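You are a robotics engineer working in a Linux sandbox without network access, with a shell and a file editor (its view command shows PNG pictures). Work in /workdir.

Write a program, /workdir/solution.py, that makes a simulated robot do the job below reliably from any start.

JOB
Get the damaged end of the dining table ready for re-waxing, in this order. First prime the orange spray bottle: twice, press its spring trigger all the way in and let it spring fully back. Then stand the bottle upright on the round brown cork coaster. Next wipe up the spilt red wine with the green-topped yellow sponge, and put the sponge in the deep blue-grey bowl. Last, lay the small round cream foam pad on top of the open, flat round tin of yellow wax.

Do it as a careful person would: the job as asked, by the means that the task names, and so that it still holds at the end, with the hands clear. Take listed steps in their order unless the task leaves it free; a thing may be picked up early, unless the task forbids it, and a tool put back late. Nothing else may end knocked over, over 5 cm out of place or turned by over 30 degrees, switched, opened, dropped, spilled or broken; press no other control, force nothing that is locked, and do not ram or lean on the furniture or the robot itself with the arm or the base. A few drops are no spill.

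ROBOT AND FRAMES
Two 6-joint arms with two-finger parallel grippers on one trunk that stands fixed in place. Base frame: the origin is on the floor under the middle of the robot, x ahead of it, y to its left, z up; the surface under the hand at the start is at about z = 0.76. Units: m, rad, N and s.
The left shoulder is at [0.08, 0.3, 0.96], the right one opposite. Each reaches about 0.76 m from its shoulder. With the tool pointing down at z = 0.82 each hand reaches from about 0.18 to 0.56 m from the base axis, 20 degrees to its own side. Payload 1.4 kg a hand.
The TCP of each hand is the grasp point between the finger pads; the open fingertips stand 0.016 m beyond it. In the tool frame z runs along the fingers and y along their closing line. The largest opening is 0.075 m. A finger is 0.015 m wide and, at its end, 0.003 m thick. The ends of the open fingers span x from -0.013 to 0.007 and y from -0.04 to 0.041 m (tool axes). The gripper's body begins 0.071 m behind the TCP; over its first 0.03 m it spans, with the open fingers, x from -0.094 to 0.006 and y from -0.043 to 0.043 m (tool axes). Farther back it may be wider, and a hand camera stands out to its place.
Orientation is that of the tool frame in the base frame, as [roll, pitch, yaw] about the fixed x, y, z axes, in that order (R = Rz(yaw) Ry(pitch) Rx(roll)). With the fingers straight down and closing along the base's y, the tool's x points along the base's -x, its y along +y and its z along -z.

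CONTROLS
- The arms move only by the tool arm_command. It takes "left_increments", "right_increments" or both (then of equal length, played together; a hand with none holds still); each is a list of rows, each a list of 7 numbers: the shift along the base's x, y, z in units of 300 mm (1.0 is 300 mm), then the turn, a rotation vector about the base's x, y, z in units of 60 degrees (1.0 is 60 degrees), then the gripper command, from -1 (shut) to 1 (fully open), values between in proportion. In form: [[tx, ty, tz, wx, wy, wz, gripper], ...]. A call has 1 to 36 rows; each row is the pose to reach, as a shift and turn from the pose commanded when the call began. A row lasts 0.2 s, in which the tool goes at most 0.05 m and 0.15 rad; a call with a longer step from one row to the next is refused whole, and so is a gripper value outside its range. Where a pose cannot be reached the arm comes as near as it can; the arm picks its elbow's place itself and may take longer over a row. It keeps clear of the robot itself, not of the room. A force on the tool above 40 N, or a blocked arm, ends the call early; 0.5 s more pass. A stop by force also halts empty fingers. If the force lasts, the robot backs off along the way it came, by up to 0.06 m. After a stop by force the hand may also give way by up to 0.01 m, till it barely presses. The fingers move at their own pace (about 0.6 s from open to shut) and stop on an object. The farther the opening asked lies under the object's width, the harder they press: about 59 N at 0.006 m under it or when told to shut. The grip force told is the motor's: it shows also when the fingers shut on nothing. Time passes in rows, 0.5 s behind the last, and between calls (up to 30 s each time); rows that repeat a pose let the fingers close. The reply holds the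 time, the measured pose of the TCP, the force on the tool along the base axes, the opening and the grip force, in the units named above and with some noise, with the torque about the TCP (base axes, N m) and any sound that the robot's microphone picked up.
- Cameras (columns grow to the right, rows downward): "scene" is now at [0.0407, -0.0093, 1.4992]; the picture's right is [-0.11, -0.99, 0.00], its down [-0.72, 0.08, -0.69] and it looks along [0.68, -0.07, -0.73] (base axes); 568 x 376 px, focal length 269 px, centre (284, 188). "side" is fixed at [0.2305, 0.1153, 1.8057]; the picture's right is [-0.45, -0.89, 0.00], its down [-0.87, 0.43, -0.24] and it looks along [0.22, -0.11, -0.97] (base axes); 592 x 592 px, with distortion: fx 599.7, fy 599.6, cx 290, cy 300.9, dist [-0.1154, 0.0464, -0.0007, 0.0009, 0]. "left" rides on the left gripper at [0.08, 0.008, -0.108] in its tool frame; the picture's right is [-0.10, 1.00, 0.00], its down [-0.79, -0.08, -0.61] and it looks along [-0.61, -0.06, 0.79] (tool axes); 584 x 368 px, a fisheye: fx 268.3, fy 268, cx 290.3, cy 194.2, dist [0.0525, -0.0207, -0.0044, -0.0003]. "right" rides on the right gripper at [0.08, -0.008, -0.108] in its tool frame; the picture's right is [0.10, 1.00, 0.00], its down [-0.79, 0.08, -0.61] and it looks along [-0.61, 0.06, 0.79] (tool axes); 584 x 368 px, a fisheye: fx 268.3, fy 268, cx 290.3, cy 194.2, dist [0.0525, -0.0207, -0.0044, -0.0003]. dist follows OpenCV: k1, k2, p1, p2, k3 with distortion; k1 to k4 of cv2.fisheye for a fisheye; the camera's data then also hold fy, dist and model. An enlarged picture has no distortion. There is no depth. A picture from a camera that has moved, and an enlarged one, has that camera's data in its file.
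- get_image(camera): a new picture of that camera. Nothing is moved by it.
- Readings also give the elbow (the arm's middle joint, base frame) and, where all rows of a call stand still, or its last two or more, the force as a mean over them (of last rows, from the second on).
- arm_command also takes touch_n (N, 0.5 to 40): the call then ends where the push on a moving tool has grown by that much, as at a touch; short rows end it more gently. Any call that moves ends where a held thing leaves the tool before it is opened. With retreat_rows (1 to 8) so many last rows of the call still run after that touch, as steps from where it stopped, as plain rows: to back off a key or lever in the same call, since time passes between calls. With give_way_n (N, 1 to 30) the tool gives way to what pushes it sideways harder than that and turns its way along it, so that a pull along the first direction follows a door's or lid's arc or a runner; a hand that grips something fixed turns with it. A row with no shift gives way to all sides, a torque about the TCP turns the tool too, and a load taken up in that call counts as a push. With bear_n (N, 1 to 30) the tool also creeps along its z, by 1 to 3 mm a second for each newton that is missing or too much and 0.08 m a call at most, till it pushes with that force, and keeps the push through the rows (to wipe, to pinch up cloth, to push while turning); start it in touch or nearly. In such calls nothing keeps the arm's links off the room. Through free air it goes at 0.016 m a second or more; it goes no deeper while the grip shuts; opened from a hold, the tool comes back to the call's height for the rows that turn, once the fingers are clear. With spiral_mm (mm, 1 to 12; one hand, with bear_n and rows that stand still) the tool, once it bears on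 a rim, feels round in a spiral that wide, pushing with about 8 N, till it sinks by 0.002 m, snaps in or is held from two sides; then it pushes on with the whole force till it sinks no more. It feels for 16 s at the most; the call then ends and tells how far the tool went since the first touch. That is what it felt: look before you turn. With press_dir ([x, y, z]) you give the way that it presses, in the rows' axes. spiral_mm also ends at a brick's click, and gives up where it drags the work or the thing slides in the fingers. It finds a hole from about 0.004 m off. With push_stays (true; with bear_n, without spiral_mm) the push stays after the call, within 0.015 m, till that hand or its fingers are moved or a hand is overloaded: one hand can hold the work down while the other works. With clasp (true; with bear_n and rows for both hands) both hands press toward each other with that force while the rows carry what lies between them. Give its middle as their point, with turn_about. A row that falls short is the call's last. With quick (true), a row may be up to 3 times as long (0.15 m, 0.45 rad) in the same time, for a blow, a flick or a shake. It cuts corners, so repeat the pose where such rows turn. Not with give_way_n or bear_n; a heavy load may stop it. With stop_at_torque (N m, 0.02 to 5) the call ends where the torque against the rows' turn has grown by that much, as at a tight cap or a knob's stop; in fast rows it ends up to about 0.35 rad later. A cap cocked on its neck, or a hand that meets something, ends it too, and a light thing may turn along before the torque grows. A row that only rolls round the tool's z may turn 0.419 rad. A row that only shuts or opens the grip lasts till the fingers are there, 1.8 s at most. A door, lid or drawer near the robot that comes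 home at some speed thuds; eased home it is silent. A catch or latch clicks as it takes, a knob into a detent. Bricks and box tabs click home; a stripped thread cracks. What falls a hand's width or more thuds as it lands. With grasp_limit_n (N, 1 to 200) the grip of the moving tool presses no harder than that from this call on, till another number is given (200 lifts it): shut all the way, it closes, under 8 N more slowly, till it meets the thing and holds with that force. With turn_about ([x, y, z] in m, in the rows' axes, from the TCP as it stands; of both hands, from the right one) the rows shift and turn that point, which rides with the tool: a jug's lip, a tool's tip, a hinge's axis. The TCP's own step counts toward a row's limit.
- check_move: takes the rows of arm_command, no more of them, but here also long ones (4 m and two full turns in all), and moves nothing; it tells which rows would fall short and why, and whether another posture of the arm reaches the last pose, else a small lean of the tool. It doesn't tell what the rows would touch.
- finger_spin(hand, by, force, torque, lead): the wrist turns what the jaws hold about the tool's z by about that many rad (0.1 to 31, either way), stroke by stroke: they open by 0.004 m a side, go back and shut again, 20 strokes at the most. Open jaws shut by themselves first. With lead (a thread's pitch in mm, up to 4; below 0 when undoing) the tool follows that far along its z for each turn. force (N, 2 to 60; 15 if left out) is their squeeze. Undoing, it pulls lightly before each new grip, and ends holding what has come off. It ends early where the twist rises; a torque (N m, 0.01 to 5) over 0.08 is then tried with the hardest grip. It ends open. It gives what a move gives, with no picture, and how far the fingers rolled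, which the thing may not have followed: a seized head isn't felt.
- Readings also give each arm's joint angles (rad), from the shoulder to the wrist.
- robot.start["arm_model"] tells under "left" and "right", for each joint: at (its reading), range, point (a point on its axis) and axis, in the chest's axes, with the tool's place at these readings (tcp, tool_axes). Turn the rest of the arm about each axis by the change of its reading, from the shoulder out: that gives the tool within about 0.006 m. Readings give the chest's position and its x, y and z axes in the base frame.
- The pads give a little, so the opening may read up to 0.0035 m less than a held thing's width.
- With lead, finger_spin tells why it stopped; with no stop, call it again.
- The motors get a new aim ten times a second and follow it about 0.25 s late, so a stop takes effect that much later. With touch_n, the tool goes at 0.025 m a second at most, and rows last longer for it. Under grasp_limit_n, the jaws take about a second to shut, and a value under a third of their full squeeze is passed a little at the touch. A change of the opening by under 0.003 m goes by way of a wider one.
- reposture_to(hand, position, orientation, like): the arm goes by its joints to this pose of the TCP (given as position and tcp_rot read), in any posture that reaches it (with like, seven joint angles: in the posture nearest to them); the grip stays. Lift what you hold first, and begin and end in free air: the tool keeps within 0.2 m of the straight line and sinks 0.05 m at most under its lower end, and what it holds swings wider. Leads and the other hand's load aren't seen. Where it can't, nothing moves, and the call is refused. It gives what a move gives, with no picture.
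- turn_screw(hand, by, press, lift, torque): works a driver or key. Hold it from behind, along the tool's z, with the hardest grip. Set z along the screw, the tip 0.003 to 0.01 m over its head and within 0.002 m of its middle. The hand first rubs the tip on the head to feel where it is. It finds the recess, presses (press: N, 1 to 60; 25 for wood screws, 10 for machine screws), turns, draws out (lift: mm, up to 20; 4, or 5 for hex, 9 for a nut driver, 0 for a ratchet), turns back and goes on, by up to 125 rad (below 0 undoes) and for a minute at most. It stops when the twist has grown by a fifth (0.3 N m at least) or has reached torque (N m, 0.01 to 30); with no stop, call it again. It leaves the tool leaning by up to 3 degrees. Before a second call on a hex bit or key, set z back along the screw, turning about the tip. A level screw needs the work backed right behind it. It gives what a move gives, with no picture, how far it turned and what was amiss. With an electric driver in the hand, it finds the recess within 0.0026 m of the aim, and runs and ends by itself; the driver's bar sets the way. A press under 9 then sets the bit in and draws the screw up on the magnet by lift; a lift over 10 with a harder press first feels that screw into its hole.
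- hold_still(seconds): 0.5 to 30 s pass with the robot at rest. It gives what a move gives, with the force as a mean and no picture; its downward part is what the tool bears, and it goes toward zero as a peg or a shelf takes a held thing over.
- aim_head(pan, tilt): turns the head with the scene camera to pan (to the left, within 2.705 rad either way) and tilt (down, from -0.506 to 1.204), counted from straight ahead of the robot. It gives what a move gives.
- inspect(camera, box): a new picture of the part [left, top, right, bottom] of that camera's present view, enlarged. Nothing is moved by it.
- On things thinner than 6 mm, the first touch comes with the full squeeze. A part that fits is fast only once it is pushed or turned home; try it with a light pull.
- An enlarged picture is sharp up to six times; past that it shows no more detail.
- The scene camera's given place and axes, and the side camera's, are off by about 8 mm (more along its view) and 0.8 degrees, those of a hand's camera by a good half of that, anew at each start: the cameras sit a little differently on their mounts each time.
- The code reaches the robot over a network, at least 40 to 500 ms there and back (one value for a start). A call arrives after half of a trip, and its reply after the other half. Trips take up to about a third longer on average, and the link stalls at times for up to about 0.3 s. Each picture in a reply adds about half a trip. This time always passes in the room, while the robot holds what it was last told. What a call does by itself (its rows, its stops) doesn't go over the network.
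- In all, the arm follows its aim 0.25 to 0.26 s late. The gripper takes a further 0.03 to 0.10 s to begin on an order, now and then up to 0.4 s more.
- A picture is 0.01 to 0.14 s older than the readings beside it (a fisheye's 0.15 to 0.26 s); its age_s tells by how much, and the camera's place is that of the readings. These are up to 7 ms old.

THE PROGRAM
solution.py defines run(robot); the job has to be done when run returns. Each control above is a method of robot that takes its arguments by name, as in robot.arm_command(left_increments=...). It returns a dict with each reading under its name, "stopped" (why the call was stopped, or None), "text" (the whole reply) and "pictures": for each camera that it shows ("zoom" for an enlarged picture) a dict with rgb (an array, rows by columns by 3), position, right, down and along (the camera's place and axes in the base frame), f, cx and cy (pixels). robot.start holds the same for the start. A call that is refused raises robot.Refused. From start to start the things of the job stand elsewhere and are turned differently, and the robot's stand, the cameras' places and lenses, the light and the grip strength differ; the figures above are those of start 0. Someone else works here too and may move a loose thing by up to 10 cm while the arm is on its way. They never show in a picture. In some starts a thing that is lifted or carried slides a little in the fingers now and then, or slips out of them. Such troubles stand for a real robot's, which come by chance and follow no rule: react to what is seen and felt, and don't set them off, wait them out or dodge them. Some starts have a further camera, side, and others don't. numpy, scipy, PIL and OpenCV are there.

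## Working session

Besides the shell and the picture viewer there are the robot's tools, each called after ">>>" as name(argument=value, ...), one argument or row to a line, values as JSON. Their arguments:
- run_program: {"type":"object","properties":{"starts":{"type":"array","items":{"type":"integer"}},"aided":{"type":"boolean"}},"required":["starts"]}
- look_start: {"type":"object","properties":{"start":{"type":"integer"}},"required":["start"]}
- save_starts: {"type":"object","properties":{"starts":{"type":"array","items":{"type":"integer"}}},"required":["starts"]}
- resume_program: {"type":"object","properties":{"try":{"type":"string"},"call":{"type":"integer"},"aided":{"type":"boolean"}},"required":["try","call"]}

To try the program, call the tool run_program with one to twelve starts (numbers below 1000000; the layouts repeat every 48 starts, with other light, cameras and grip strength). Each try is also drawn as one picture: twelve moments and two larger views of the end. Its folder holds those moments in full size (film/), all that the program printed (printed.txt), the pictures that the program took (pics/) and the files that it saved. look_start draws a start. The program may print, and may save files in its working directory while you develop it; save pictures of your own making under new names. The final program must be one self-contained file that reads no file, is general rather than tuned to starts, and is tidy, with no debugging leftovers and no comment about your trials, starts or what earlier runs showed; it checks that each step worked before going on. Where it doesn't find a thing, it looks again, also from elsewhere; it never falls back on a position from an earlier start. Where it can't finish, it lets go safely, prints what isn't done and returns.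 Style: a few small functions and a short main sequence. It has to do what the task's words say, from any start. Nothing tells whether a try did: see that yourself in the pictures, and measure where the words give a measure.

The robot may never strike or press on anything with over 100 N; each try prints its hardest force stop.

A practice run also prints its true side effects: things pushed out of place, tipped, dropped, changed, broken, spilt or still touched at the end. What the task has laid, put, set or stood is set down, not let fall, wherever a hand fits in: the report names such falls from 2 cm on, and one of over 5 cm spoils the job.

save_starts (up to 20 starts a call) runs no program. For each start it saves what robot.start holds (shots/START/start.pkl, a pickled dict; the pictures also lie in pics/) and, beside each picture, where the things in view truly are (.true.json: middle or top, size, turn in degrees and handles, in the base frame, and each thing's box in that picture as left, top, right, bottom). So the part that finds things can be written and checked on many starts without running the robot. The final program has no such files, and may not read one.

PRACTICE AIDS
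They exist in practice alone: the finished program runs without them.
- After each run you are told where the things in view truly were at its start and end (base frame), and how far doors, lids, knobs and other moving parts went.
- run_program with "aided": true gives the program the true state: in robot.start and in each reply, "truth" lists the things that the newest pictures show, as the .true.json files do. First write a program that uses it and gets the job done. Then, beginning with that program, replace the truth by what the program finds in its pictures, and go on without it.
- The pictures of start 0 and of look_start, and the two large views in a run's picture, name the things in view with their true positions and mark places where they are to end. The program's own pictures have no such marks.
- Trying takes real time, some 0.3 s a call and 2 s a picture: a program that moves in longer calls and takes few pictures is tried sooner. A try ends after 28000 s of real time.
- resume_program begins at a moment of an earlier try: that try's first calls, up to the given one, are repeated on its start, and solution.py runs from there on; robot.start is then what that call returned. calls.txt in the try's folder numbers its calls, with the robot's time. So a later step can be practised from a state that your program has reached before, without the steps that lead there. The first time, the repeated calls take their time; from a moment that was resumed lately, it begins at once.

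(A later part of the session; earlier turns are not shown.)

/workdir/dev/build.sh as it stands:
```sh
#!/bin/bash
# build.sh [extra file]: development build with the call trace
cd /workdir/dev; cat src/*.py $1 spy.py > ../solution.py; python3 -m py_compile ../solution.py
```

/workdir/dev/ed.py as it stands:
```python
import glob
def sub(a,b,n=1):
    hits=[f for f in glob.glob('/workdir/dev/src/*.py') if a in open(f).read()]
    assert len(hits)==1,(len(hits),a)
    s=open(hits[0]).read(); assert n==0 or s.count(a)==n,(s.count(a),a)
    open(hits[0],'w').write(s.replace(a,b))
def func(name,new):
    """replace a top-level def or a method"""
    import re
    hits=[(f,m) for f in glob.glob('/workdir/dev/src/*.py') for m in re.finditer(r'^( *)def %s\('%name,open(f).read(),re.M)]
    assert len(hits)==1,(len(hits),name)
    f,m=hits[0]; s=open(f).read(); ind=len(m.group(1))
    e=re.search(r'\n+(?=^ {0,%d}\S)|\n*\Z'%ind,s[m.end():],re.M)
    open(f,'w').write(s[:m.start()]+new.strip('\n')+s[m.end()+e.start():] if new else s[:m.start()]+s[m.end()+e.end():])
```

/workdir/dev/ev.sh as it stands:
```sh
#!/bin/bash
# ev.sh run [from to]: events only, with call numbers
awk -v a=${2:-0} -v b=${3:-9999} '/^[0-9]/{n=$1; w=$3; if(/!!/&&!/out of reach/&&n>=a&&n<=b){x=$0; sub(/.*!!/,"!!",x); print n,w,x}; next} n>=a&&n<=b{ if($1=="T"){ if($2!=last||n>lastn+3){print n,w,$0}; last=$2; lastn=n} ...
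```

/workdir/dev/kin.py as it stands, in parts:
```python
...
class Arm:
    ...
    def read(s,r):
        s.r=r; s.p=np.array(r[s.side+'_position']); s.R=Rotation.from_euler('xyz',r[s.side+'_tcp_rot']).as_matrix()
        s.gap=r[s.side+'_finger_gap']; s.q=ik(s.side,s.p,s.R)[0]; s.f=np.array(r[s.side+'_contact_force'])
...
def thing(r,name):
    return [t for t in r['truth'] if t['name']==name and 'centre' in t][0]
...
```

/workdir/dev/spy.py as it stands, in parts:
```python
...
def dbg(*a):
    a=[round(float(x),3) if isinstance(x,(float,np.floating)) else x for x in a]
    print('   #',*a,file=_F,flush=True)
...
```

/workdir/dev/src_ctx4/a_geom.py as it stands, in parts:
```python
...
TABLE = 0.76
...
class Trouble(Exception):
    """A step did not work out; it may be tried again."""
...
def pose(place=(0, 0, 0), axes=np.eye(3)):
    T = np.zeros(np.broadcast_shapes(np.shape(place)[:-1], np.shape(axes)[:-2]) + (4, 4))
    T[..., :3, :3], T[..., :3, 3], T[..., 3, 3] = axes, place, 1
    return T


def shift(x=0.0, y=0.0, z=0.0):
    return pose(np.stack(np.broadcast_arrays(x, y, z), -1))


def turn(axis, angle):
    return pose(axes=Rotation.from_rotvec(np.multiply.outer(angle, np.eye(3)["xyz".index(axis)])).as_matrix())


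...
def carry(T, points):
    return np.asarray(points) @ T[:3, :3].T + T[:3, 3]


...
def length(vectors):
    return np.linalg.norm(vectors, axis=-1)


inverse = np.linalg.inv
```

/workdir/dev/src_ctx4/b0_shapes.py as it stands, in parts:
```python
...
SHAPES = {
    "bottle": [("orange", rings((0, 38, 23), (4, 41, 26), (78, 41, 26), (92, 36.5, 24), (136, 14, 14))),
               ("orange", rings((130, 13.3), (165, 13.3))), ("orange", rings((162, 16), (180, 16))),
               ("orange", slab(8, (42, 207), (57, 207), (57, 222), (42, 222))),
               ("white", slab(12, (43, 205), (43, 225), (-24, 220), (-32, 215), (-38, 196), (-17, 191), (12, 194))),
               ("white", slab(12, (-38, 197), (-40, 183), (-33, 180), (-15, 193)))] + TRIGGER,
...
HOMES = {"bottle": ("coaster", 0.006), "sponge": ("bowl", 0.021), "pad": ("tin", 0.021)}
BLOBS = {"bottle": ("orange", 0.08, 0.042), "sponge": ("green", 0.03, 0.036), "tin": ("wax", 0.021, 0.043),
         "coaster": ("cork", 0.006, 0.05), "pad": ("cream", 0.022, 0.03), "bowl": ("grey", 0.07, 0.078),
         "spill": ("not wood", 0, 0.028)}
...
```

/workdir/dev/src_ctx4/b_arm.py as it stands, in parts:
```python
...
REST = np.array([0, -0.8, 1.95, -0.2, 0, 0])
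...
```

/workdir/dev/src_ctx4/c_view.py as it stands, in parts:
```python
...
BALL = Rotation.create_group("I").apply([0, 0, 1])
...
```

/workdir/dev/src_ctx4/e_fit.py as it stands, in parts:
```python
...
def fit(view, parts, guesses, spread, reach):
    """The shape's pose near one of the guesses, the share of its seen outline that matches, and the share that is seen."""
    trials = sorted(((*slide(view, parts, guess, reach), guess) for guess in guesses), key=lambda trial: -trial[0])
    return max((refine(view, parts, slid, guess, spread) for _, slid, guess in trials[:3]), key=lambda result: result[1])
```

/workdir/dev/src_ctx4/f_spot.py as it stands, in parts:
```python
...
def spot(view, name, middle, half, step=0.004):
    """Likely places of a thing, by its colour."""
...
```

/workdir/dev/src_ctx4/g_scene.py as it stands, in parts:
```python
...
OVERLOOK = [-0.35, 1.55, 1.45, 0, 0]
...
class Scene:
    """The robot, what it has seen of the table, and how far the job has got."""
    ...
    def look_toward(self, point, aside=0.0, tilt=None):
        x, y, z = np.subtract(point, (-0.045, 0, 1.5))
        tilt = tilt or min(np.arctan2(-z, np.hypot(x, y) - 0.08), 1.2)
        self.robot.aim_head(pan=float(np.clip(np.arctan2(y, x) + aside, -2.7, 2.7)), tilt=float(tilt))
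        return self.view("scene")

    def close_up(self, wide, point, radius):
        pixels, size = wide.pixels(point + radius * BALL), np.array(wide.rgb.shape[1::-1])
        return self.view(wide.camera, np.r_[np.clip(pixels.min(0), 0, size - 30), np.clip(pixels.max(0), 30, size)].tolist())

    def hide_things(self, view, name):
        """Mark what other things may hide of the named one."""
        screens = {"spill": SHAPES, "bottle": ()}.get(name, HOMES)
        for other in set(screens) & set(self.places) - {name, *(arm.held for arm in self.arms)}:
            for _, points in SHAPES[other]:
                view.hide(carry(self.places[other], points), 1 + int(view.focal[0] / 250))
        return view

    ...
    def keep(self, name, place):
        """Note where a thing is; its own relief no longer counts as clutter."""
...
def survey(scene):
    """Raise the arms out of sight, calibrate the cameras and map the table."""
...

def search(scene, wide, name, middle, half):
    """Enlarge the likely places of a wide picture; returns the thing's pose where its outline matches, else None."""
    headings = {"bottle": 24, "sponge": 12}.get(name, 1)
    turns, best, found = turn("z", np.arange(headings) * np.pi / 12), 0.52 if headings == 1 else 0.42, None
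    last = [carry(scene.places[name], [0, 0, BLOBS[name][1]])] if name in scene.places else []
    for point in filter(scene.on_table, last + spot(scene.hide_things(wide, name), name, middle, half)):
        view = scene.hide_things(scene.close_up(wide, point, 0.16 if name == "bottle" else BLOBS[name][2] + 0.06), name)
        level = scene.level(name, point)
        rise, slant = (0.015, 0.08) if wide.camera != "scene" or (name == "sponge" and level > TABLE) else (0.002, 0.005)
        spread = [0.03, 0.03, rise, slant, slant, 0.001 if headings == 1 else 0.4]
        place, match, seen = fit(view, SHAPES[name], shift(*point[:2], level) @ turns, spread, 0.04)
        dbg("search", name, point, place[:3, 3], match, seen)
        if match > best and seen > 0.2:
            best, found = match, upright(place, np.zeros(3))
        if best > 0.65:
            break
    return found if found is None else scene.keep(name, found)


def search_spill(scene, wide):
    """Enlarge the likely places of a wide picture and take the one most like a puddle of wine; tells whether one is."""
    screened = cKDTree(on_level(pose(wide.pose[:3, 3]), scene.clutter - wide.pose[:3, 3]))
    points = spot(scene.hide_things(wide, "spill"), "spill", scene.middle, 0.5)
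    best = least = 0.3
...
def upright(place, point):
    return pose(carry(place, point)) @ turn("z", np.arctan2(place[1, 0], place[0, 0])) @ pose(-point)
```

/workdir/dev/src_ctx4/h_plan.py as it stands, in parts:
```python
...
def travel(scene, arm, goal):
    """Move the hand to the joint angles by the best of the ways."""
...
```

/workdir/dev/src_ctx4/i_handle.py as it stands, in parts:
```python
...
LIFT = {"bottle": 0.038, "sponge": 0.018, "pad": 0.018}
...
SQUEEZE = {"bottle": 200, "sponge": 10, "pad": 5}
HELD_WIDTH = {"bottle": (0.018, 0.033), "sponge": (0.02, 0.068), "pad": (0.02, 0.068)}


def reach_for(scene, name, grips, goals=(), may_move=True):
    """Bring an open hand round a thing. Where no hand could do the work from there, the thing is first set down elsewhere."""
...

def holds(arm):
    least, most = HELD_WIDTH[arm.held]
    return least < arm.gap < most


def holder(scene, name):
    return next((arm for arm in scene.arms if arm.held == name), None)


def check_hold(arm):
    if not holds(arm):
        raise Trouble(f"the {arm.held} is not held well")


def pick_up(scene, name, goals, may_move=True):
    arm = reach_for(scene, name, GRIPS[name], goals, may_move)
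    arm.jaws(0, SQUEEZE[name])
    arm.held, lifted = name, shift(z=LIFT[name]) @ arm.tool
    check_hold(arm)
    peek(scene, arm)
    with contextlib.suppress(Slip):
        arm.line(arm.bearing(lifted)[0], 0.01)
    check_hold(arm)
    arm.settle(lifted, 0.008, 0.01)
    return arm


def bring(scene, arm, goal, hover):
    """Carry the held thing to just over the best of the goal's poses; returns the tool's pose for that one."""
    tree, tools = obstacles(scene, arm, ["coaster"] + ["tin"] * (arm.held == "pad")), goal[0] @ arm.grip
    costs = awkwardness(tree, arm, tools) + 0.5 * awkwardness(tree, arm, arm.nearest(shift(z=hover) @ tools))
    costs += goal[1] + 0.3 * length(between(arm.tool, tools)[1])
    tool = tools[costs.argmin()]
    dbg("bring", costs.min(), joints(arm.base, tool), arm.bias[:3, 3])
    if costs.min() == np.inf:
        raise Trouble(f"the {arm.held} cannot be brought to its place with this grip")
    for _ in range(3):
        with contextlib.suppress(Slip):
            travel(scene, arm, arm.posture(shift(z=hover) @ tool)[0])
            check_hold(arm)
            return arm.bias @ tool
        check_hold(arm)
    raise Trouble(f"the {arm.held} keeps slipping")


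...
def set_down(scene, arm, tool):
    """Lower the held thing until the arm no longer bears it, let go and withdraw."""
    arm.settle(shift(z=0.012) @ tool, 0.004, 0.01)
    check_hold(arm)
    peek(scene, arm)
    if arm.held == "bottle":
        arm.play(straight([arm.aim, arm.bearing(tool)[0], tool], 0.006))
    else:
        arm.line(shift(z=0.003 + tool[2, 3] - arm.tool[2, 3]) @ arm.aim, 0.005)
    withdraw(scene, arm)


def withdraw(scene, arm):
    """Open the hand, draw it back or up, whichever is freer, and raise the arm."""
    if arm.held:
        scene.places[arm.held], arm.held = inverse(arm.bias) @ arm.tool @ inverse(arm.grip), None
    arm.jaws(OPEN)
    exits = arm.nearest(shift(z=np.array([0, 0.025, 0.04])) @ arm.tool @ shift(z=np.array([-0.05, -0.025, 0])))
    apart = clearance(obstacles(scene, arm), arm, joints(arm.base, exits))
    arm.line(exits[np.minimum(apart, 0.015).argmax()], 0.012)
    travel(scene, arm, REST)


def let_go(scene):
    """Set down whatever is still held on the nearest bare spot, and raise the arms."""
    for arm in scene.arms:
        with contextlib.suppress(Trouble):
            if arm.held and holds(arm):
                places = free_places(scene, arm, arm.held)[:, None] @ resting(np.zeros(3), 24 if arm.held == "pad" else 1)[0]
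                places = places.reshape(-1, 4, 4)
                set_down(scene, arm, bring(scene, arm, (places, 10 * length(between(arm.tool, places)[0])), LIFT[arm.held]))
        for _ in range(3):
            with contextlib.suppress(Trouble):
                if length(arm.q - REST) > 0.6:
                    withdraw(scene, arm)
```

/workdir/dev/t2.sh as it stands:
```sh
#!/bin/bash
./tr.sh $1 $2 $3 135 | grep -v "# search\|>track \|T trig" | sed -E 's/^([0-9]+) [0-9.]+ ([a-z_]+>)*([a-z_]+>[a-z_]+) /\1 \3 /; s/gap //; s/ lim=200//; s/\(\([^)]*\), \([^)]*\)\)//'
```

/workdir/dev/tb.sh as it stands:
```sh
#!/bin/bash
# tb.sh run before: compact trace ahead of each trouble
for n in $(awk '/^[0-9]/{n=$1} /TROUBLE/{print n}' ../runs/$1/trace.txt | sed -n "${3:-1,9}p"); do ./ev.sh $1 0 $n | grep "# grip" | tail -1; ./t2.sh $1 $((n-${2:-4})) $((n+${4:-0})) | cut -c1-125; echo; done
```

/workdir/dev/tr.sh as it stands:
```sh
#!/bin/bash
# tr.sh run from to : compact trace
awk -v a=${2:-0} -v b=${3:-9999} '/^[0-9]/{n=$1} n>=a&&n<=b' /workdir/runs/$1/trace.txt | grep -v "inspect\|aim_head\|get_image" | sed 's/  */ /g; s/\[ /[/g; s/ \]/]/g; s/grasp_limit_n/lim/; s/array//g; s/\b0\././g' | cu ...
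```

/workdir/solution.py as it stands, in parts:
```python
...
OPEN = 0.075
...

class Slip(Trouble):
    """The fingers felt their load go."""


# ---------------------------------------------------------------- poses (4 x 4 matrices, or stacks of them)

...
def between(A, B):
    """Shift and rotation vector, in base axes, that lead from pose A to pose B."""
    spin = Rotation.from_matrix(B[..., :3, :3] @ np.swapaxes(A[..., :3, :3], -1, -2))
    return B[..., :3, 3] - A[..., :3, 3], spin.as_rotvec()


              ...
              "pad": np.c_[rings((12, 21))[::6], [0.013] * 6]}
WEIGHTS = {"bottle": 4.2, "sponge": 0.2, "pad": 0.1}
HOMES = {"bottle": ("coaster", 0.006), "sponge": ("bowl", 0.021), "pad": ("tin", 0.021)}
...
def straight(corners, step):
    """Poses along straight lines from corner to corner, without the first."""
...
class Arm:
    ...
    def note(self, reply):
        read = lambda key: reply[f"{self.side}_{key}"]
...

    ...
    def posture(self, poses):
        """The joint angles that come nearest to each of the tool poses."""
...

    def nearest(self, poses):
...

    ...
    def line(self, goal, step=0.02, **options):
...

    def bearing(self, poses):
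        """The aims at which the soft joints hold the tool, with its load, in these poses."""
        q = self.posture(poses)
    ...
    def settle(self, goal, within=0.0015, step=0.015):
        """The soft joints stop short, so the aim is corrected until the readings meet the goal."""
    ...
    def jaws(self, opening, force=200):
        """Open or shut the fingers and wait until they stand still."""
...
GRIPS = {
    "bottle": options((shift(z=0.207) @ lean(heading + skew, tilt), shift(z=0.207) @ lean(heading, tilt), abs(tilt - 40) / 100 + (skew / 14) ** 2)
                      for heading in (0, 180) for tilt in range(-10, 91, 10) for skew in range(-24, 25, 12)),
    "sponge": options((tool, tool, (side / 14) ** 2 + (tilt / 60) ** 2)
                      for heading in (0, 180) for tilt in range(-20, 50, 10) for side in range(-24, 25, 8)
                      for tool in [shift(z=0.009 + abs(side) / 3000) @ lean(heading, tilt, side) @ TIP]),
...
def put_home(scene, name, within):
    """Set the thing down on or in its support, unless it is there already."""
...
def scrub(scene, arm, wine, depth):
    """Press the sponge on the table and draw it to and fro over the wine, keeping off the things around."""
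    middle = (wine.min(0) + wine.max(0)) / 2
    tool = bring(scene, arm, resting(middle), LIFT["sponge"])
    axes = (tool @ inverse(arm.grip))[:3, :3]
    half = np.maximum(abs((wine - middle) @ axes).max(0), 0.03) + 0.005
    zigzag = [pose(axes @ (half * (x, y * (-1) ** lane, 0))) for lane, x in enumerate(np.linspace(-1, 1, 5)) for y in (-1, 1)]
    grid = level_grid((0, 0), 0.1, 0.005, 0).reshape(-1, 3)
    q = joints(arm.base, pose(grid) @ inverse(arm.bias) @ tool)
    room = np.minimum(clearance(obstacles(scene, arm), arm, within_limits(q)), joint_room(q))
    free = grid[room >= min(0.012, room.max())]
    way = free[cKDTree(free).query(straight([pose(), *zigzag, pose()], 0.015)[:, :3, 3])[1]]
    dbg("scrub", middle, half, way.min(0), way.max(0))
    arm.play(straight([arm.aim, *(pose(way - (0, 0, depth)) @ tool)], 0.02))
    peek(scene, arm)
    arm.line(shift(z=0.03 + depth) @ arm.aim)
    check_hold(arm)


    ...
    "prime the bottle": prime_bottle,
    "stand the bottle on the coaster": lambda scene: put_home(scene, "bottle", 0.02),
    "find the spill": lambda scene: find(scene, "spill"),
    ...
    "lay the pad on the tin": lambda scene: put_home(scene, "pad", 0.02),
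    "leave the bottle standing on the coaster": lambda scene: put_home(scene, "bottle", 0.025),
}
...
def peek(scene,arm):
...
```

```bash
cd /workdir/dev; cat > e1.py <<'EOF'
from ed import *
func("close_up", '''
    def close_up(self, wide, point, radius):
        pixels, size = wide.pixels(point + radius * BALL), np.array(wide.rgb.shape[1::-1])
        view = self.view(wide.camera, np.r_[np.clip(pixels.min(0), 0, size - 30), np.clip(pixels.max(0), 30, size)].tolist())
        view.pose = wide.pose @ inverse(wide.given) @ view.given
        return view
''')
sub('''screens = {"spill": SHAPES, "bottle": ()}.get(name, HOMES)''','''screens = {"spill": SHAPES, "bottle": (), "sponge": HOMES}.get(name, [*HOMES, "bowl"])''')
func("search", '''
def search(scene, wide, name, middle, half):
    """Enlarge the likely places of a wide picture and note where the thing's outline matches; tells whether it does anywhere."""
    headings = {"bottle": 24, "sponge": 12}.get(name, 1)
    turns, best, found = turn("z", np.arange(headings) * np.pi / 12), 0.52 if headings == 1 else 0.42, None
    last = [carry(scene.places[name], [0, 0, BLOBS[name][1]])] if name in scene.places else []
    for point in filter(scene.on_table, last + spot(scene.hide_things(wide, name), name, middle, half)):
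        view = scene.hide_things(scene.close_up(wide, point, 0.16 if name == "bottle" else BLOBS[name][2] + 0.06), name)
        level = scene.level(name, point)
        rise, slant = (0.015, 0.08) if name == "sponge" and level > TABLE else (0.002, 0.005 if wide.camera == "scene" else 0.05)
        spread = [0.03, 0.03, rise, slant, slant, 0.001 if headings == 1 else 0.4]
        place, match, share = fit(view, SHAPES[name], shift(*point[:2], level) @ turns, spread, 0.04)
        dbg("search", name, point, place[:3, 3], match, share)
        unmoved = any(length(place[:2, 3] - before[:2]) < 0.012 for before in last)
        match *= 1 if unmoved else min(1, share / 0.35)
        if match > best:
            best, found = match, upright(place, np.zeros(3))
        if best > 0.65:
            break
    if found is not None:
        scene.keep(name, found)
    return found is not None
''')
func("find", '''
def hand_view(scene, arm, name, middle):
    """A picture from the hand, with the error of the hand's readings taken out by where it sees some other thing."""
    view = scene.view(arm.side)
    for other in sorted(set(scene.places) - {name, arm.held}, key=lambda other: length(scene.places[other][:3, 3] - middle)):
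        place, centre = scene.places[other], [0, 0, BLOBS[other][1]]
        seen, match, share = fit(view, SHAPES[other], [place], [0.05] * 6, 0.07)
        dbg("anchor", other, carry(seen, centre) - carry(place, centre), match, share)
        if match * share > 0.6:
            sights = [[carry(each, centre) - view.pose[:3, 3]] for each in (place, seen)]
            view.pose[:3, :3] = Rotation.align_vectors(*sights)[0].as_matrix() @ view.pose[:3, :3]
            break
    return view


def find(scene, name):
    """Where the thing is now. If it is not seen at once, look again: with the head turned, then from each hand."""
    middle = scene.places[name][:3, 3] if name in scene.places else scene.middle
    shows = lambda wide, half: search_spill(scene, wide) if name == "spill" else search(scene, wide, name, middle, half)
    found = any(shows(scene.look_toward(middle, aside), half) for aside, half in ((0, 0.35), (0.5, 0.7), (-0.5, 0.7)))
    for arm in sorted(scene.arms, key=lambda arm: not arm.held):
        if not found and arm.held:
            found = shows(hand_view(scene, arm, name, middle), 0.35)
        elif not found:
            travel(scene, arm, np.r_[np.arctan2(*(middle - arm.base)[1::-1]), OVERLOOK])
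            found = shows(hand_view(scene, arm, name, middle), 0.5)
            travel(scene, arm, REST)
    if not found:
        raise Trouble(f"the {name} was not found")
    return scene.places.get(name)
''')
EOF
python3 e1.py
cat > x_over.py <<'EOF'


def run(robot):
    scene = Scene(robot)
    survey(scene)
    known = dict(scene.places)
    for arm in scene.arms:
        for name in SHAPES:
            middle = known[name][:3, 3]
            travel(scene, arm, np.r_[np.arctan2(*(middle - arm.base)[1::-1]), OVERLOOK])
            del scene.places[name]
            ok = search(scene, hand_view(scene, arm, name, middle), name, middle, 0.5)
            print(arm.side, name, ok and (1000 * (scene.places[name] - known[name])[:3, 3]).round())
            scene.places = dict(known)
        travel(scene, arm, REST)
EOF
./build.sh x_over.py; ./ev.sh 017_147 | tail -32
```

```text
158 set_down>settle>line T coa [.628, .29, .766] -148.0
160 achieve>put_home>set_down T bot [.613, .295, .879] 13.0 3
160 achieve>put_home>set_down T coa [.628, .289, .763] -148.0 0
161 set_down>withdraw>jaws T bot [.613, .302, .878] 13.0 0
170 # at home bottle .017
173 # spill [.476 .113 .76] 3563 .675
176 # direct [4.278 2.467]
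176 # grip sponge right 81 [[.542 1.194 .731 .928 .243 1.072]]
181 # track sponge [.001 -.003 .002] [2. 3. -3.] .936 1.0
185 # track sponge [.001 -.001 -.001] [. 2. -1.] .94 1.0
187 wipe_spill>pick_up>jaws T spo [.551, -.012, .776] .793
190 # bring .308 [[.784 1.262 .605 .929 .149 .783]] [.002 -.003 .001]
191 # scrub [.469 .113 .76] [.044 .036 .035] [-.045 -.035 .] [.04 .035 .]
195 # bring .654 [[.581 .756 1.399 .62 .079 .592]] [.002 -.003 .001]
199 # wine left 0 .0
199 # bring 2.065 [[.206 .486 1.947 .338 -.058 .241]] [.002 -.003 .001]
200 hover_home>bring>travel T spo [.447, -.194, .908] .928
202 # track bowl [-.004 .001 -.004] [. 2. .] .964 .515
207 set_down>withdraw>jaws T bowl [.448, -.197, .803] 125.0 0
215 # at home sponge .003
221 # at home pad .139
224 # direct [1.776 inf]
224 # grip pad left 444 [[-.397 1.281 .785 .224 .095 .083]]
228 # track pad [.002 .001 -.009] [-2. 2. -.] .788 1.0
231 # track pad [.004 -.002 -.001] [-2. 2. .] .725 1.0
235 put_home>pick_up>jaws T pad [.68, .025, .772] .785
239 # bring 1.008 [[-.223 1.392 .555 .219 . .]] [.006 -.001 -.01]
242 # track tin [.002 .004 .001] [-1. 3. .] .981 1.0
253 set_down>withdraw>line T tin [.746, .141, .771] -5.0 0
261 # at home pad .004
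267 # at home bottle .017
267 # cpu 53.057
```

>>> run_program(
  starts=[145,147,156],
  aided=true,
)

```text
start 145: the program ran to its end; ended at 127 s after 89 calls; force stops 0; side effects: sponge was laid on the spill, not wiped over it; picture: runs/018_start145/film.png
truly, at the start (base frame, m): small spray bottle trigger middle [0.368, -0.003, 0.94], turned to -0.0 degrees (shut 0.0, open 20.0); small spray bottle middle [0.394, -0.018, 0.872], turned -30.0 degrees; coaster top [0.586, 0.108, 0.766], turned -110.0 degrees; sponge middle [0.623, -0.035, 0.776]; slop bowl middle [0.655, -0.277, 0.803], turned -37.0 degrees; round foam wax pad middle [0.688, 0.028, 0.772]; furniture wax tin middle [0.752, 0.141, 0.771], turned -143.0 degrees; water jug middle [0.672, 0.332, 0.865], turned 65.0 degrees; coaster middle [0.586, 0.108, 0.763], turned -110.0 degrees
truly, at the end (base frame, m): small spray bottle trigger middle [0.368, -0.003, 0.94], turned to -0.0 degrees (shut 0.0, open 20.0); small spray bottle middle [0.394, -0.018, 0.872], turned -30.0 degrees; coaster top [0.586, 0.108, 0.766], turned -110.0 degrees; sponge middle [0.623, -0.035, 0.776]; slop bowl middle [0.655, -0.277, 0.803], turned -37.0 degrees; round foam wax pad middle [0.688, 0.028, 0.772]; furniture wax tin middle [0.752, 0.141, 0.771], turned -143.0 degrees
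truly, parts that move: small spray bottle trigger turns from 0 (shut) to 20 (open) degrees: -0 at the start, -0 to -0 on the way, -0 at the end
left bottle [12. -8.  0.]
left sponge [ 8. -8. -2.]
left tin [-12.   1.   2.]
left coaster [ 3. -5. -4.]
left pad False
left bowl [14. -6. -2.]
right bottle [ 6. -1. -2.]
right sponge [ 3.  4. -1.]
right tin [-2. -0. -1.]
right coaster [191.  53.  -4.]
right pad [-6. -5. -2.]
right bowl [-1.  0. -2.]

start 147: the program ran to its end; ended at 132 s after 80 calls; force stops 0; side effects: sponge was laid on the spill, not wiped over it; picture: runs/018_start147/film.png
truly, at the start (base frame, m): small spray bottle trigger middle [0.425, 0.254, 0.94], turned to -0.0 degrees (shut 0.0, open 20.0); small spray bottle middle [0.425, 0.284, 0.872], turned 91.0 degrees; coaster top [0.629, 0.29, 0.766], turned -148.0 degrees; sponge middle [0.551, -0.011, 0.776]; slop bowl middle [0.448, -0.197, 0.803], turned 124.0 degrees; round foam wax pad middle [0.68, 0.027, 0.772]; furniture wax tin middle [0.758, 0.143, 0.771], turned 5.0 degrees; wax tin lid middle [0.48, -0.37, 0.764], turned 180.0 degrees; pepper mill middle [0.645, -0.17, 0.85], turned -180.0 degrees; butter dish lid middle [0.665, -0.35, 0.796], turned -90.0 degrees; butter dish middle [0.665, -0.35, 0.768], turned -90.0 degrees; salt shaker middle [0.705, -0.19, 0.804], turned -180.0 degrees; coaster middle [0.629, 0.29, 0.763], turned -148.0 degrees; candle remote middle [0.8, -0.33, 0.764], turned -180.0 degrees; soup spoon middle [0.79, -0.09, 0.769], turned -88.0 degrees
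truly, at the end (base frame, m): small spray bottle trigger middle [0.425, 0.254, 0.94], turned to -0.0 degrees (shut 0.0, open 20.0); small spray bottle middle [0.425, 0.284, 0.872], turned 91.0 degrees; coaster top [0.629, 0.29, 0.766], turned -148.0 degrees; sponge middle [0.551, -0.011, 0.776]; slop bowl middle [0.448, -0.197, 0.803], turned 124.0 degrees; round foam wax pad middle [0.68, 0.027, 0.772]; furniture wax tin middle [0.758, 0.143, 0.771], turned 5.0 degrees
truly, parts that move: small spray bottle trigger turns from 0 (shut) to 20 (open) degrees: -0 at the start, -0 to -0 on the way, -0 at the end
left bottle [-13.  -4.  -4.]
left sponge [ 4. -5.  2.]
left tin [-7.  2. -3.]
left coaster [-5. -4. -3.]
left pad [-8.  7. -5.]
left bowl [ 6. -6. -1.]
right bottle [11. 11.  1.]
right sponge [ 2. 10. -1.]
right tin [6. 2. 2.]
right coaster [11. 14.  0.]
right pad [-2. -5. -3.]
right bowl [-13.   7.  -2.]

start 156: the program crashed; ended at 83 s after 52 calls; force stops 0; side effects: sponge was laid on the spill, not wiped over it; picture: runs/018_start156/film.png
truly, at the start (base frame, m): small spray bottle trigger middle [0.515, 0.148, 0.94], turned to -0.0 degrees (shut 0.0, open 20.0); small spray bottle middle [0.498, 0.173, 0.872], turned 125.0 degrees; coaster top [0.674, 0.238, 0.766], turned 29.0 degrees; sponge middle [0.446, -0.12, 0.776]; slop bowl middle [0.491, -0.292, 0.803], turned -13.0 degrees; round foam wax pad middle [0.683, -0.085, 0.772]; furniture wax tin middle [0.638, 0.049, 0.771], turned -82.0 degrees; wax tin lid middle [0.48, -0.47, 0.764], turned 180.0 degrees; pepper mill middle [0.645, -0.27, 0.85], turned -180.0 degrees; coaster middle [0.674, 0.238, 0.763], turned 29.0 degrees; salt shaker middle [0.705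, -0.29, 0.804], turned -180.0 degrees; butter dish lid middle [0.665, -0.45, 0.796], turned -90.0 degrees; butter dish middle [0.665, -0.45, 0.768], turned -90.0 degrees; soup spoon middle [0.79, -0.19, 0.769], turned -88.0 degrees; candle remote middle [0.8, -0.43, 0.764], turned -180.0 degrees
truly, at the end (base frame, m): small spray bottle trigger middle [0.515, 0.148, 0.94], turned to -0.0 degrees (shut 0.0, open 20.0); small spray bottle middle [0.498, 0.173, 0.872], turned 125.0 degrees; coaster top [0.674, 0.238, 0.766], turned 29.0 degrees; sponge middle [0.446, -0.12, 0.776]; slop bowl middle [0.491, -0.292, 0.803], turned -13.0 degrees; round foam wax pad middle [0.683, -0.085, 0.772]; furniture wax tin middle [0.638, 0.049, 0.771], turned -82.0 degrees
truly, parts that move: small spray bottle trigger turns from 0 (shut) to 20 (open) degrees: -0 at the start, -0 to -0 on the way, -0 at the end
left bottle [-2. -2. -1.]
left sponge [-4. -4. -4.]
left tin [-2. -1. -2.]
Traceback (most recent call last):
  File "solution.py", line 1244, in run
    try: _run(_Spy(robot))
         ~~~~^^^^^^^^^^^^^
  File "solution.py", line 1188, in run
    middle = known[name][:3, 3]
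             ~~~~~^^^^^^
KeyError: 'coaster'
```

```bash
cd /workdir/dev; grep -h "search coaster" ../runs/017_156/trace.txt | head -12; grep "at home bottle" ../runs/01[3-7]_start*/trace.txt | awk '{printf "%s ", $NF}'; echo; grep -h "left the tool" ../runs/01[3-7]_start*/trace.txt | cut -c1-220 | sed 's/  */ /g'
```

```text
   # search coaster [0.653 0.051 0.766] [0.652 0.047 0.759] 0.34 1.0
   # search coaster [0.378 0.12  0.766] [0.398 0.149 0.76 ] 0.2 1.0
   # search coaster [ 0.412 -0.376  0.766] [ 0.399 -0.399  0.76 ] 0.226 1.0
   # search coaster [ 0.395 -0.549  0.766] [ 0.397 -0.517  0.76 ] 0.102 1.0
   # search coaster [ 0.404 -0.554  0.766] [ 0.397 -0.517  0.76 ] 0.109 1.0
   # search coaster [ 0.86  -0.608  0.766] [ 0.867 -0.623  0.76 ] 0.309 1.0
   # search coaster [0.654 0.05  0.766] [0.653 0.047 0.759] 0.336 1.0
   # search coaster [ 0.412 -0.379  0.766] [ 0.398 -0.399  0.76 ] 0.226 1.0
   # search coaster [0.38  0.119 0.766] [0.398 0.149 0.76 ] 0.223 1.0
   # search coaster [0.638 0.218 0.766] [0.677 0.232 0.76 ] 0.762 0.142
   # search coaster [0.634 0.228 0.766] [0.675 0.235 0.761] 0.733 0.154
   # search coaster [0.69  0.28  0.766] [0.67  0.237 0.76 ] 0.636 0.065
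0.26 0.28 0.246 0.006 0.183 0.003 0.001 0.198 0.005 0.005 0.264 0.019 0.019 0.002 0.002 0.209 0.004 0.004 0.226 0.009 0.009 0.261 0.276 0.004 0.004 0.122 0.122 0.122 0.122 0.122 0.203 0.004 0.215 0.007 0.008 0.163 0.004 0.005 0.156 0.012 0.012 0.16 0.009 0.009 0.183 0.006 0.006 0.142 0.001 0.001 0.228 0.007 0.208 0.213 0.017 0.017 0.243 0.006 0.006 0.191 0.199 0.003 0.003 0.195 0.006 0.005 0.171 0.004 0.004 0.15 0.007 0.007 
98 142.6 put_home>pick_up>line L n11 d[ 6.9 -3.4 71. ] p[0.465 0.176 1.023] F[ 1. -0.5 0.9] gap 0.0000/41.4 !! stopped in row 11 (left hand): the held thing left the tool; the commanded pose is now the measured one ['
124 189.4 hover_home>bring>travel L n36 d[124. 11. 20.4] p[0.505 0.182 1.047] F[ 1.5 -1.2 0.7] gap 0.0000/41.2 !! stopped in row 26 (left hand): the held thing left the tool; the commanded pose is now the measured 
184 294.3 wipe_spill>pick_up>jaws R n2 d[-0. -0. -0.] p[ 0.501 -0.091 0.792] F[7.8 5.6 0.2] gap 0.0435/5.4 grasp_limit_n=200 !! stopped in row 2 (right hand): the held thing left the tool; the commanded pose is now the 
185 295.2 wipe_spill>pick_up>jaws R n2 d[-0. -0. 0.] p[ 0.501 -0.091 0.792] F[6.3 4.5 0. ] gap 0.0437/5.6 grasp_limit_n=200 !! stopped in row 2 (right hand): the held thing left the tool; the commanded pose is now the 
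188 297.9 pick_up>settle>line R n2 d[4.6 1.7 9.4] p[ 0.498 -0.093 0.804] F[ 4.7 3.7 -0.6] gap 0.0437/4.7 !! stopped in row 2 (right hand): the held thing left the tool; the commanded pose is now the measured one ['sto
 # TROUBLE stopped in row 2 (right hand): the held thing left the tool; the commanded pose is now the measured one
211 340.1 wipe_spill>pick_up>jaws R n2 d[ 0. -0. 0.] p[ 0.529 -0.048 0.79 ] F[7.7 5.5 0.6] gap 0.0437/5.7 grasp_limit_n=200 !! stopped in row 2 (right hand): the held thing left the tool; the commanded pose is now the 
212 341.0 wipe_spill>pick_up>jaws R n2 d[-0. 0. -0.] p[ 0.529 -0.049 0.79 ] F[-3.7 -2.8 0.4] gap 0.0385/7.4 grasp_limit_n=200 !! stopped in row 2 (right hand): the held thing left the tool; the commanded pose is now t
217 350.5 achieve>wipe_spill>scrub R n36 d[ 0.8 -27.9 -23.6] p[0.513 0.061 0.792] F[11.1 10.5 0.6] gap 0.0445/5.7 !! stopped in row 2 (right hand): the held thing left the tool; the commanded pose is now the measured 
 # TROUBLE stopped in row 2 (right hand): the held thing left the tool; the commanded pose is now the measured one
218 352.2 let_go>bring>travel R n12 d[ 30.5 -102.9 9.6] p[0.512 0.062 0.794] F[-3. -1.5 -0.2] gap 0.0380/7.5 !! stopped in row 3 (right hand): the held thing left the tool; the commanded pose is now the measured on
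238 390.1 wipe_spill>pick_up>jaws R n2 d[0. 0. 0.] p[ 0.545 -0.035 0.792] F[5.7 4.8 0.4] gap 0.0435/6.1 grasp_limit_n=200 !! stopped in row 2 (right hand): the held thing left the tool; the commanded pose is now the mea
239 391.0 wipe_spill>pick_up>jaws R n2 d[0. 0. 0.] p[ 0.545 -0.035 0.792] F[-4.1 -2.7 0.6] gap 0.0430/11.3 grasp_limit_n=200 !! stopped in row 2 (right hand): the held thing left the tool; the commanded pose is now the
241 392.0 wipe_spill>pick_up>line R n3 d[ 0.7 0.3 19.1] p[ 0.545 -0.035 0.792] F[ 1.4 0.7 -0.4] gap 0.0435/5.1 !! stopped in row 2 (right hand): the held thing left the tool; the commanded pose is now the measured on
242 392.8 pick_up>settle>line R n3 d[ 0.4 -0.4 17.6] p[ 0.545 -0.033 0.793] F[-1.2 -0.7 1.4] gap 0.0380/6.9 !! stopped in row 2 (right hand): the held thing left the tool; the commanded pose is now the measured one ['
 # TROUBLE stopped in row 2 (right hand): the held thing left the tool; the commanded pose is now the measured one
244 396.4 set_down>settle>line R n1 d[-0.5 4.7 3.5] p[ 0.542 -0.034 0.795] F[ 2.8 0.3 -0.2] gap 0.0437/5.5 !! stopped in row 1 (right hand): the held thing left the tool; the commanded pose is now the measured one [
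261 426.6 wipe_spill>pick_up>jaws R n2 d[ 0. -0. 0.] p[ 0.543 -0.034 0.791] F[-5.6 -1.9 1. ] gap 0.0440/5.6 grasp_limit_n=200 !! stopped in row 2 (right hand): the held thing left the tool; the commanded pose is now t
262 427.5 wipe_spill>pick_up>jaws R n2 d[-0. 0. 0.] p[ 0.543 -0.034 0.791] F[5.3 4.3 0. ] gap 0.0437/7.0 grasp_limit_n=200 !! stopped in row 2 (right hand): the held thing left the tool; the commanded pose is now the 
266 432.5 scrub>bring>travel R n11 d[-37.2 96.9 -19.5] p[ 0.543 -0.035 0.81 ] F[3.9 2.4 0.3] gap 0.0410/13.0 !! stopped in row 2 (right hand): the held thing left the tool; the commanded pose is now the measured one [
268 437.6 achieve>wipe_spill>scrub R n36 d[ -6.2 28.6 -24.1] p[0.512 0.063 0.805] F[1. 1.1 0.1] gap 0.0435/5.1 !! stopped in row 1 (right hand): the held thing left the tool; the commanded pose is now the measured one
 # TROUBLE stopped in row 1 (right hand): the held thing left the tool; the commanded pose is now the measured one
270 442.9 set_down>settle>line R n1 d[0.8 3.9 1.1] p[ 0.538 -0.032 0.798] F[ 0.6 -0.2 1.4] gap 0.0437/5.0 !! stopped in row 1 (right hand): the held thing left the tool; the commanded pose is now the measured one ['st
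286 473.6 wipe_spill>pick_up>jaws R n2 d[ 0. -0. -0.] p[ 0.54 -0.031 0.791] F[2. 0.3 0.2] gap 0.0413/6.4 grasp_limit_n=200 !! stopped in row 2 (right hand): the held thing left the tool; the commanded pose is now the 
288 474.6 wipe_spill>pick_up>line R n3 d[ 0.7 0.3 19.1] p[ 0.541 -0.031 0.793] F[8.6 6.2 0.6] gap 0.0415/7.4 !! stopped in row 2 (right hand): the held thing left the tool; the commanded pose is now the measured one [
289 475.5 pick_up>settle>line R n3 d[-0.9 -0.3 16.7] p[ 0.54 -0.03 0.792] F[-8.2 -3.6 0.6] gap 0.0435/5.5 !! stopped in row 2 (right hand): the held thing left the tool; the commanded pose is now the measured one ['
 # TROUBLE stopped in row 2 (right hand): the held thing left the tool; the commanded pose is now the measured one
291 479.3 set_down>settle>line R n1 d[0.4 4.9 2.5] p[ 0.535 -0.031 0.796] F[ 0.5 -0.2 -0.6] gap 0.0395/6.6 !! stopped in row 1 (right hand): the held thing left the tool; the commanded pose is now the measured one ['st
56 94.3 prime_bottle>press>jaws L n2 d[-0. 0. 0.] p[0.409 0.157 0.915] F[-4.9 -1.2 0.7] gap 0.0299/22.1 grasp_limit_n=26 !! stopped in row 2 (left hand): the held thing left the tool; the commanded pose is now the mea
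173 290.3 put_home>pick_up>line L n4 d[ 3.2 -1.8 26.1] p[0.61 0. 0.797] F[-0.4 -0.9 -0.2] gap 0.0401/3.6 !! stopped in row 4 (left hand): the held thing left the tool; the commanded pose is now the measured one ['st
153 280.4 wipe_spill>pick_up>jaws R n2 d[0. 0. 0.] p[ 0.625 -0.034 0.794] F[ 9.8 5.8 -0.8] gap 0.0433/2.9 grasp_limit_n=200 !! stopped in row 2 (right hand): the held thing left the tool; the commanded pose is now the 
155 283.7 check_hold>holds>jaws R n2 d[0. 0. 0.] p[ 0.625 -0.034 0.794] F[-8.3 -5.2 0.9] gap 0.0401/3.7 grasp_limit_n=200 !! stopped in row 2 (right hand): the held thing left the tool; the commanded pose is now the me
157 285.5 wipe_spill>pick_up>line R n3 d[ 0.3 1. 19.6] p[ 0.625 -0.033 0.796] F[-0.3 -0.1 -0.3] gap 0.0370/4.0 !! stopped in row 2 (right hand): the held thing left the tool; the commanded pose is now the measured on
165 316.5 wipe_spill>scrub>line R n3 d[ 0. -0. 38.] p[ 0.544 -0.069 0.801] F[4.2 3.1 1.4] gap 0.0361/5.5 !! stopped in row 3 (right hand): the held thing left the tool; the commanded pose is now the measured one ['stop
 # TROUBLE stopped in row 3 (right hand): the held thing left the tool; the commanded pose is now the measured one
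39 344.7 jaws R n2 d[0. 0. 0.] p[ 0.501 -0.089 0.792] F[1.1 2.2 0.4] gap 0.0408/9.7 grasp_limit_n=200 !! stopped in row 2 (right hand): the held thing left the tool; the commanded pose is now the measured one ['stopped 
40 345.5 line R n6 d[-0. -0. 30.] p[ 0.501 -0.089 0.793] F[-6. -4.7 0. ] gap 0.0437/5.0 !! stopped in row 2 (right hand): the held thing left the tool; the commanded pose is now the measured one ['stopped in row 2 (r
41 346.4 line R n7 d[ 0.2 -0. 34.5] p[ 0.501 -0.089 0.794] F[ 1.8 1.8 -1. ] gap 0.0430/9.9 !! stopped in row 2 (right hand): the held thing left the tool; the commanded pose is now the measured one ['stopped in row 2
42 347.3 line R n6 d[ 0. 0.1 28.3] p[ 0.501 -0.089 0.794] F[-3.5 -3.9 0.3] gap 0.0380/6.9 !! stopped in row 2 (right hand): the held thing left the tool; the commanded pose is now the measured one ['stopped in row 2
43 348.3 line R n1 d[ 0.1 -0. -1.5] p[ 0.502 -0.09 0.794] F[ 2.4 2.1 -0.6] gap 0.0440/4.7 !! stopped in row 1 (right hand): the held thing left the tool; the commanded pose is now the measured one ['stopped in row 1
92 137.5 put_home>pick_up>line L n10 d[ 6.6 -5.6 63.2] p[0.469 0.176 1.02 ] F[-0.2 -0.1 -0.8] gap 0.0000/41.5 !! stopped in row 10 (left hand): the held thing left the tool; the commanded pose is now the measured one ['
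55 93.2 prime_bottle>press>jaws R n2 d[-0. -0. 0.] p[0.425 0.277 0.899] F[1.5 7.4 0.7] gap 0.0352/20.4 grasp_limit_n=26 !! stopped in row 1 (right hand): the held thing left the tool; the commanded pose is now the measu
122 211.4 pick_up>settle>line L n3 d[ -8.9 0.4 -14.2] p[0.435 0.284 1.016] F[ 0. -0.8 -0.6] gap 0.0000/39.4 !! stopped in row 2 (left hand): the held thing left the tool; the commanded pose is now the measured one ['
 # TROUBLE stopped in row 2 (left hand): the held thing left the tool; the commanded pose is now the measured one
56 120.1 prime_bottle>press>jaws L n2 d[0. 0. 0.] p[0.373 0.113 0.912] F[ 3.2 0.7 -0.1] gap 0.0288/13.8 grasp_limit_n=26 !! stopped in row 2 (left hand): the held thing left the tool; the commanded pose is now the measu
```

```bash
cd /workdir/dev; ./tb.sh 017_147 5 1 2; ./tb.sh 017_156 5 1 2;  ./t2.sh 017_144 0 999 | grep -A8 "pick_up>jaws" | head -12
```

```text
108 # grip bottle left 82 [[-.163 -.069 2.038 .558 -.353 -.455]]
117 pick_up>jaws L n2 d[. . .] p[.422 .284 .957] F[-1.6 .2 .3] .0240/54.1
 T bot [.41, .279, .872] 22.0 0
118 pick_up>jaws L n2 d[. . .] p[.422 .284 .957] F[-.4 -.4 1.4] .0240/53.7
120 pick_up>line L n9 d[11.9 -1.3 58.6] p[.419 .284 .985] F[-.4 1. -7.2] .0240/54.4 
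 T bot [.403, .279, .899] 22.0 2
121 settle>line L n2 d[3.5 .3 10.4] p[.433 .284 1.013] F[.5 .6 -.3] .0000/29.8 
 T bot [.405, .281, .872] 22.0 0
122 settle>line L n3 d[-8.9 .4 -14.2] p[.435 .284 1.016] F[. -.8 -.6] .0000/39.4 !! stopped in row 2 (left hand): the
 # TROUBLE stopped in row 2 (left hand): the held thing left the tool; the commanded pose is now the measured one
123 withdraw>jaws L n2 d[-. . .] p[.435 .285 1.016] F[-.3 .2 -.8] .0752/.1
124 withdraw>line L n7 d[-32.5 -12.4 36.] p[.404 .272 1.047] F[1.8 .1 -3.2] .0752/.0 
 # travel 1 2.529 -.006 .021

88 # grip bottle left 32 [[-.113 .259 1.744 .481 .623 .648]]
 # track bottle [. -.001 -.] [-1. 1. .] .866 .659
96 settle>line L n7 d[14.4 -22.3 -21.7] p[.494 .173 .969] F[5. .8 2.6] .0746/.1 
97 pick_up>jaws L n2 d[-. . .] p[.493 .172 .968] F[-.9 .8 1.5] .0240/53.7
 T bot [.499, .167, .873] 125.0 1
98 pick_up>jaws L n2 d[. -. -.] p[.493 .172 .968] F[-.4 .7 .9] .0240/54.0
100 pick_up>line L n10 d[8. -5. 65.1] p[.501 .169 1.011] F[1.9 . -3.2] .0041/.0 
 T bot [.491, .17, .872] 127.0 0
 # TROUBLE the bottle is not held well
101 withdraw>jaws L n2 d[. . .] p[.504 .167 1.023] F[1.8 .6 .] .0750/.0
102 withdraw>line L n6 d[-22.6 32.6 23.3] p[.48 .199 1.044] F[1.1 -2.1 -1.6] .0750/.0 
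 # travel 28 2.694 -.009 .024

93 pick_up>jaws L n2 d[. -. .] p[.489 .21 .972] F[1.2 -1. -.4] .0238/58.8
 T bot [.49, .214, .872] -123.0 0
94 pick_up>jaws L n2 d[. -. .] p[.489 .21 .972] F[1.1 -1.9 -1.1] .0238/59.4
96 pick_up>line L n8 d[4.1 2. 50.7] p[.488 .21 1.01] F[3.2 -1.3 -2.9] .0238/59.0 
 T bot [.488, .213, .91] -123.0 0
 # bring 1.342 [[-.121 .72 .978 .783 -.243 -.3]] [.005 .005 .004]
 # travel 49 2.542 -.005 .065
97 bring>travel L n21 d[133.8 46.4 9.6] p[.615 .259 1.008] F[1.4 -.3 -3.3] .0238/58.9 
 T bot [.619, .258, .91] -166.0 2
98 settle>line L n1 d[7.6 5.4 2.8] p[.624 .265 1.008] F[-12.1 1.1 -11.] .0238/58.9 
 T bot [.628, .264, .909] -166.0 2
--
```

```bash
cd /workdir/dev; cat > e1.py <<'EOF'
from ed import *
sub('''

class Slip(Trouble):
    """The fingers felt their load go."""
''','')
func("play", '''
    def holds(self):
        return self.held is not None and HELD_WIDTH[self.held][0] < self.gap < HELD_WIDTH[self.held][1]

    def play(self, poses, **options):
        """Go through the poses, or as near to them as the joints allow. A load that only slides is no reason to stop."""
        poses = straight([self.aim, *self.nearest(poses)], 0.045)
        while len(poses):
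            move, spin = between(self.aim, poses[:36])
            rows = np.c_[move / 0.3, spin / (np.pi / 3), np.full(len(move), np.clip(2 * self.opening / OPEN - 1, -1, 1))]
            reply = self.robot.arm_command(**{f"{self.side}_increments": rows.tolist()}, **options)
            self.note(reply)
            stop = reply["stopped"]
            done = length(between(self.tool, poses[:36])[0]).argmin() if stop else len(rows) - 1
            self.aim, poses, self.heard = self.tool if stop else poses[done], poses[done + 1:], self.heard + reply["text"]
            if self.held and not self.holds():
                raise Trouble(f"the {self.held} is not held well")
            if stop and "left the tool" not in stop:
                raise Trouble(stop)
''')
sub('''HELD_WIDTH = {"bottle": (0.018, 0.033), "sponge": (0.02, 0.068), "pad": (0.02, 0.068)}
''','')
sub('''WEIGHTS = {''','''HELD_WIDTH = {"bottle": (0.018, 0.033), "sponge": (0.02, 0.068), "pad": (0.02, 0.068)}
WEIGHTS = {''')
s=open('src/i_handle.py').read()
a=s.index('def holds(arm)'); b=s.index('def holder'); s=s[:a]+s[b:]
open('src/i_handle.py','w').write(s)
func("check_hold","")
func("pick_up",'''
def pick_up(scene, name, goals, may_move=True):
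    arm = reach_for(scene, name, GRIPS[name], goals, may_move)
    arm.jaws(0, SQUEEZE[name])
    arm.held, lifted = name, shift(z=LIFT[name]) @ arm.tool
    if not arm.holds():
        raise Trouble(f"the fingers did not close on the {name}")
    peek(scene, arm)
    arm.line(arm.bearing(lifted)[0], 0.01)
    arm.settle(lifted, 0.008, 0.01)
    return arm
''')
sub('''    for _ in range(3):
        with contextlib.suppress(Slip):
            travel(scene, arm, arm.posture(shift(z=hover) @ tool)[0])
            check_hold(arm)
            return arm.bias @ tool
        check_hold(arm)
    raise Trouble(f"the {arm.held} keeps slipping")
''','''    travel(scene, arm, arm.posture(shift(z=hover) @ tool)[0])
    return arm.bias @ tool
''')
sub('''0.004, 0.01)
    check_hold(arm)
''','''0.004, 0.01)
''')
sub('''depth) @ arm.aim)
    check_hold(arm)
''','''depth) @ arm.aim)
''')
sub("if arm.held and holds(arm):","if arm.holds():")
sub("shift(z=np.array([0, 0.025, 0.04])) @ arm.tool @ shift(z=np.array([-0.05, -0.025, 0]))","shift(z=np.array([0.045, 0.025, 0])) @ arm.tool @ shift(z=np.array([0, -0.025, -0.05]))")
sub("draw it back or up,","draw it up or back,")
sub('''        screens = {"spill": SHAPES, "bottle": (), "sponge": HOMES}.get(name, [*HOMES, "bowl"])
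        for other in set(screens) & set(self.places) - {name, *(arm.held for arm in self.arms)}:
''','''        screens = set(self.places) - {name, HOMES.get(name, [None])[0], *(arm.held for arm in self.arms)}
        for other in () if name == "bottle" else screens:
''')
sub('put_home(scene, "bottle", 0.02),','put_home(scene, "bottle", 0.016),')
sub('put_home(scene, "bottle", 0.025),','put_home(scene, "bottle", 0.022),')
EOF
python3 e1.py; grep -n "Slip\|check_hold" src/*; ./build.sh; python3 -m pyflakes ../solution.py 2>&1 | head
```

```text
python3.13: No module named pyflakes
```

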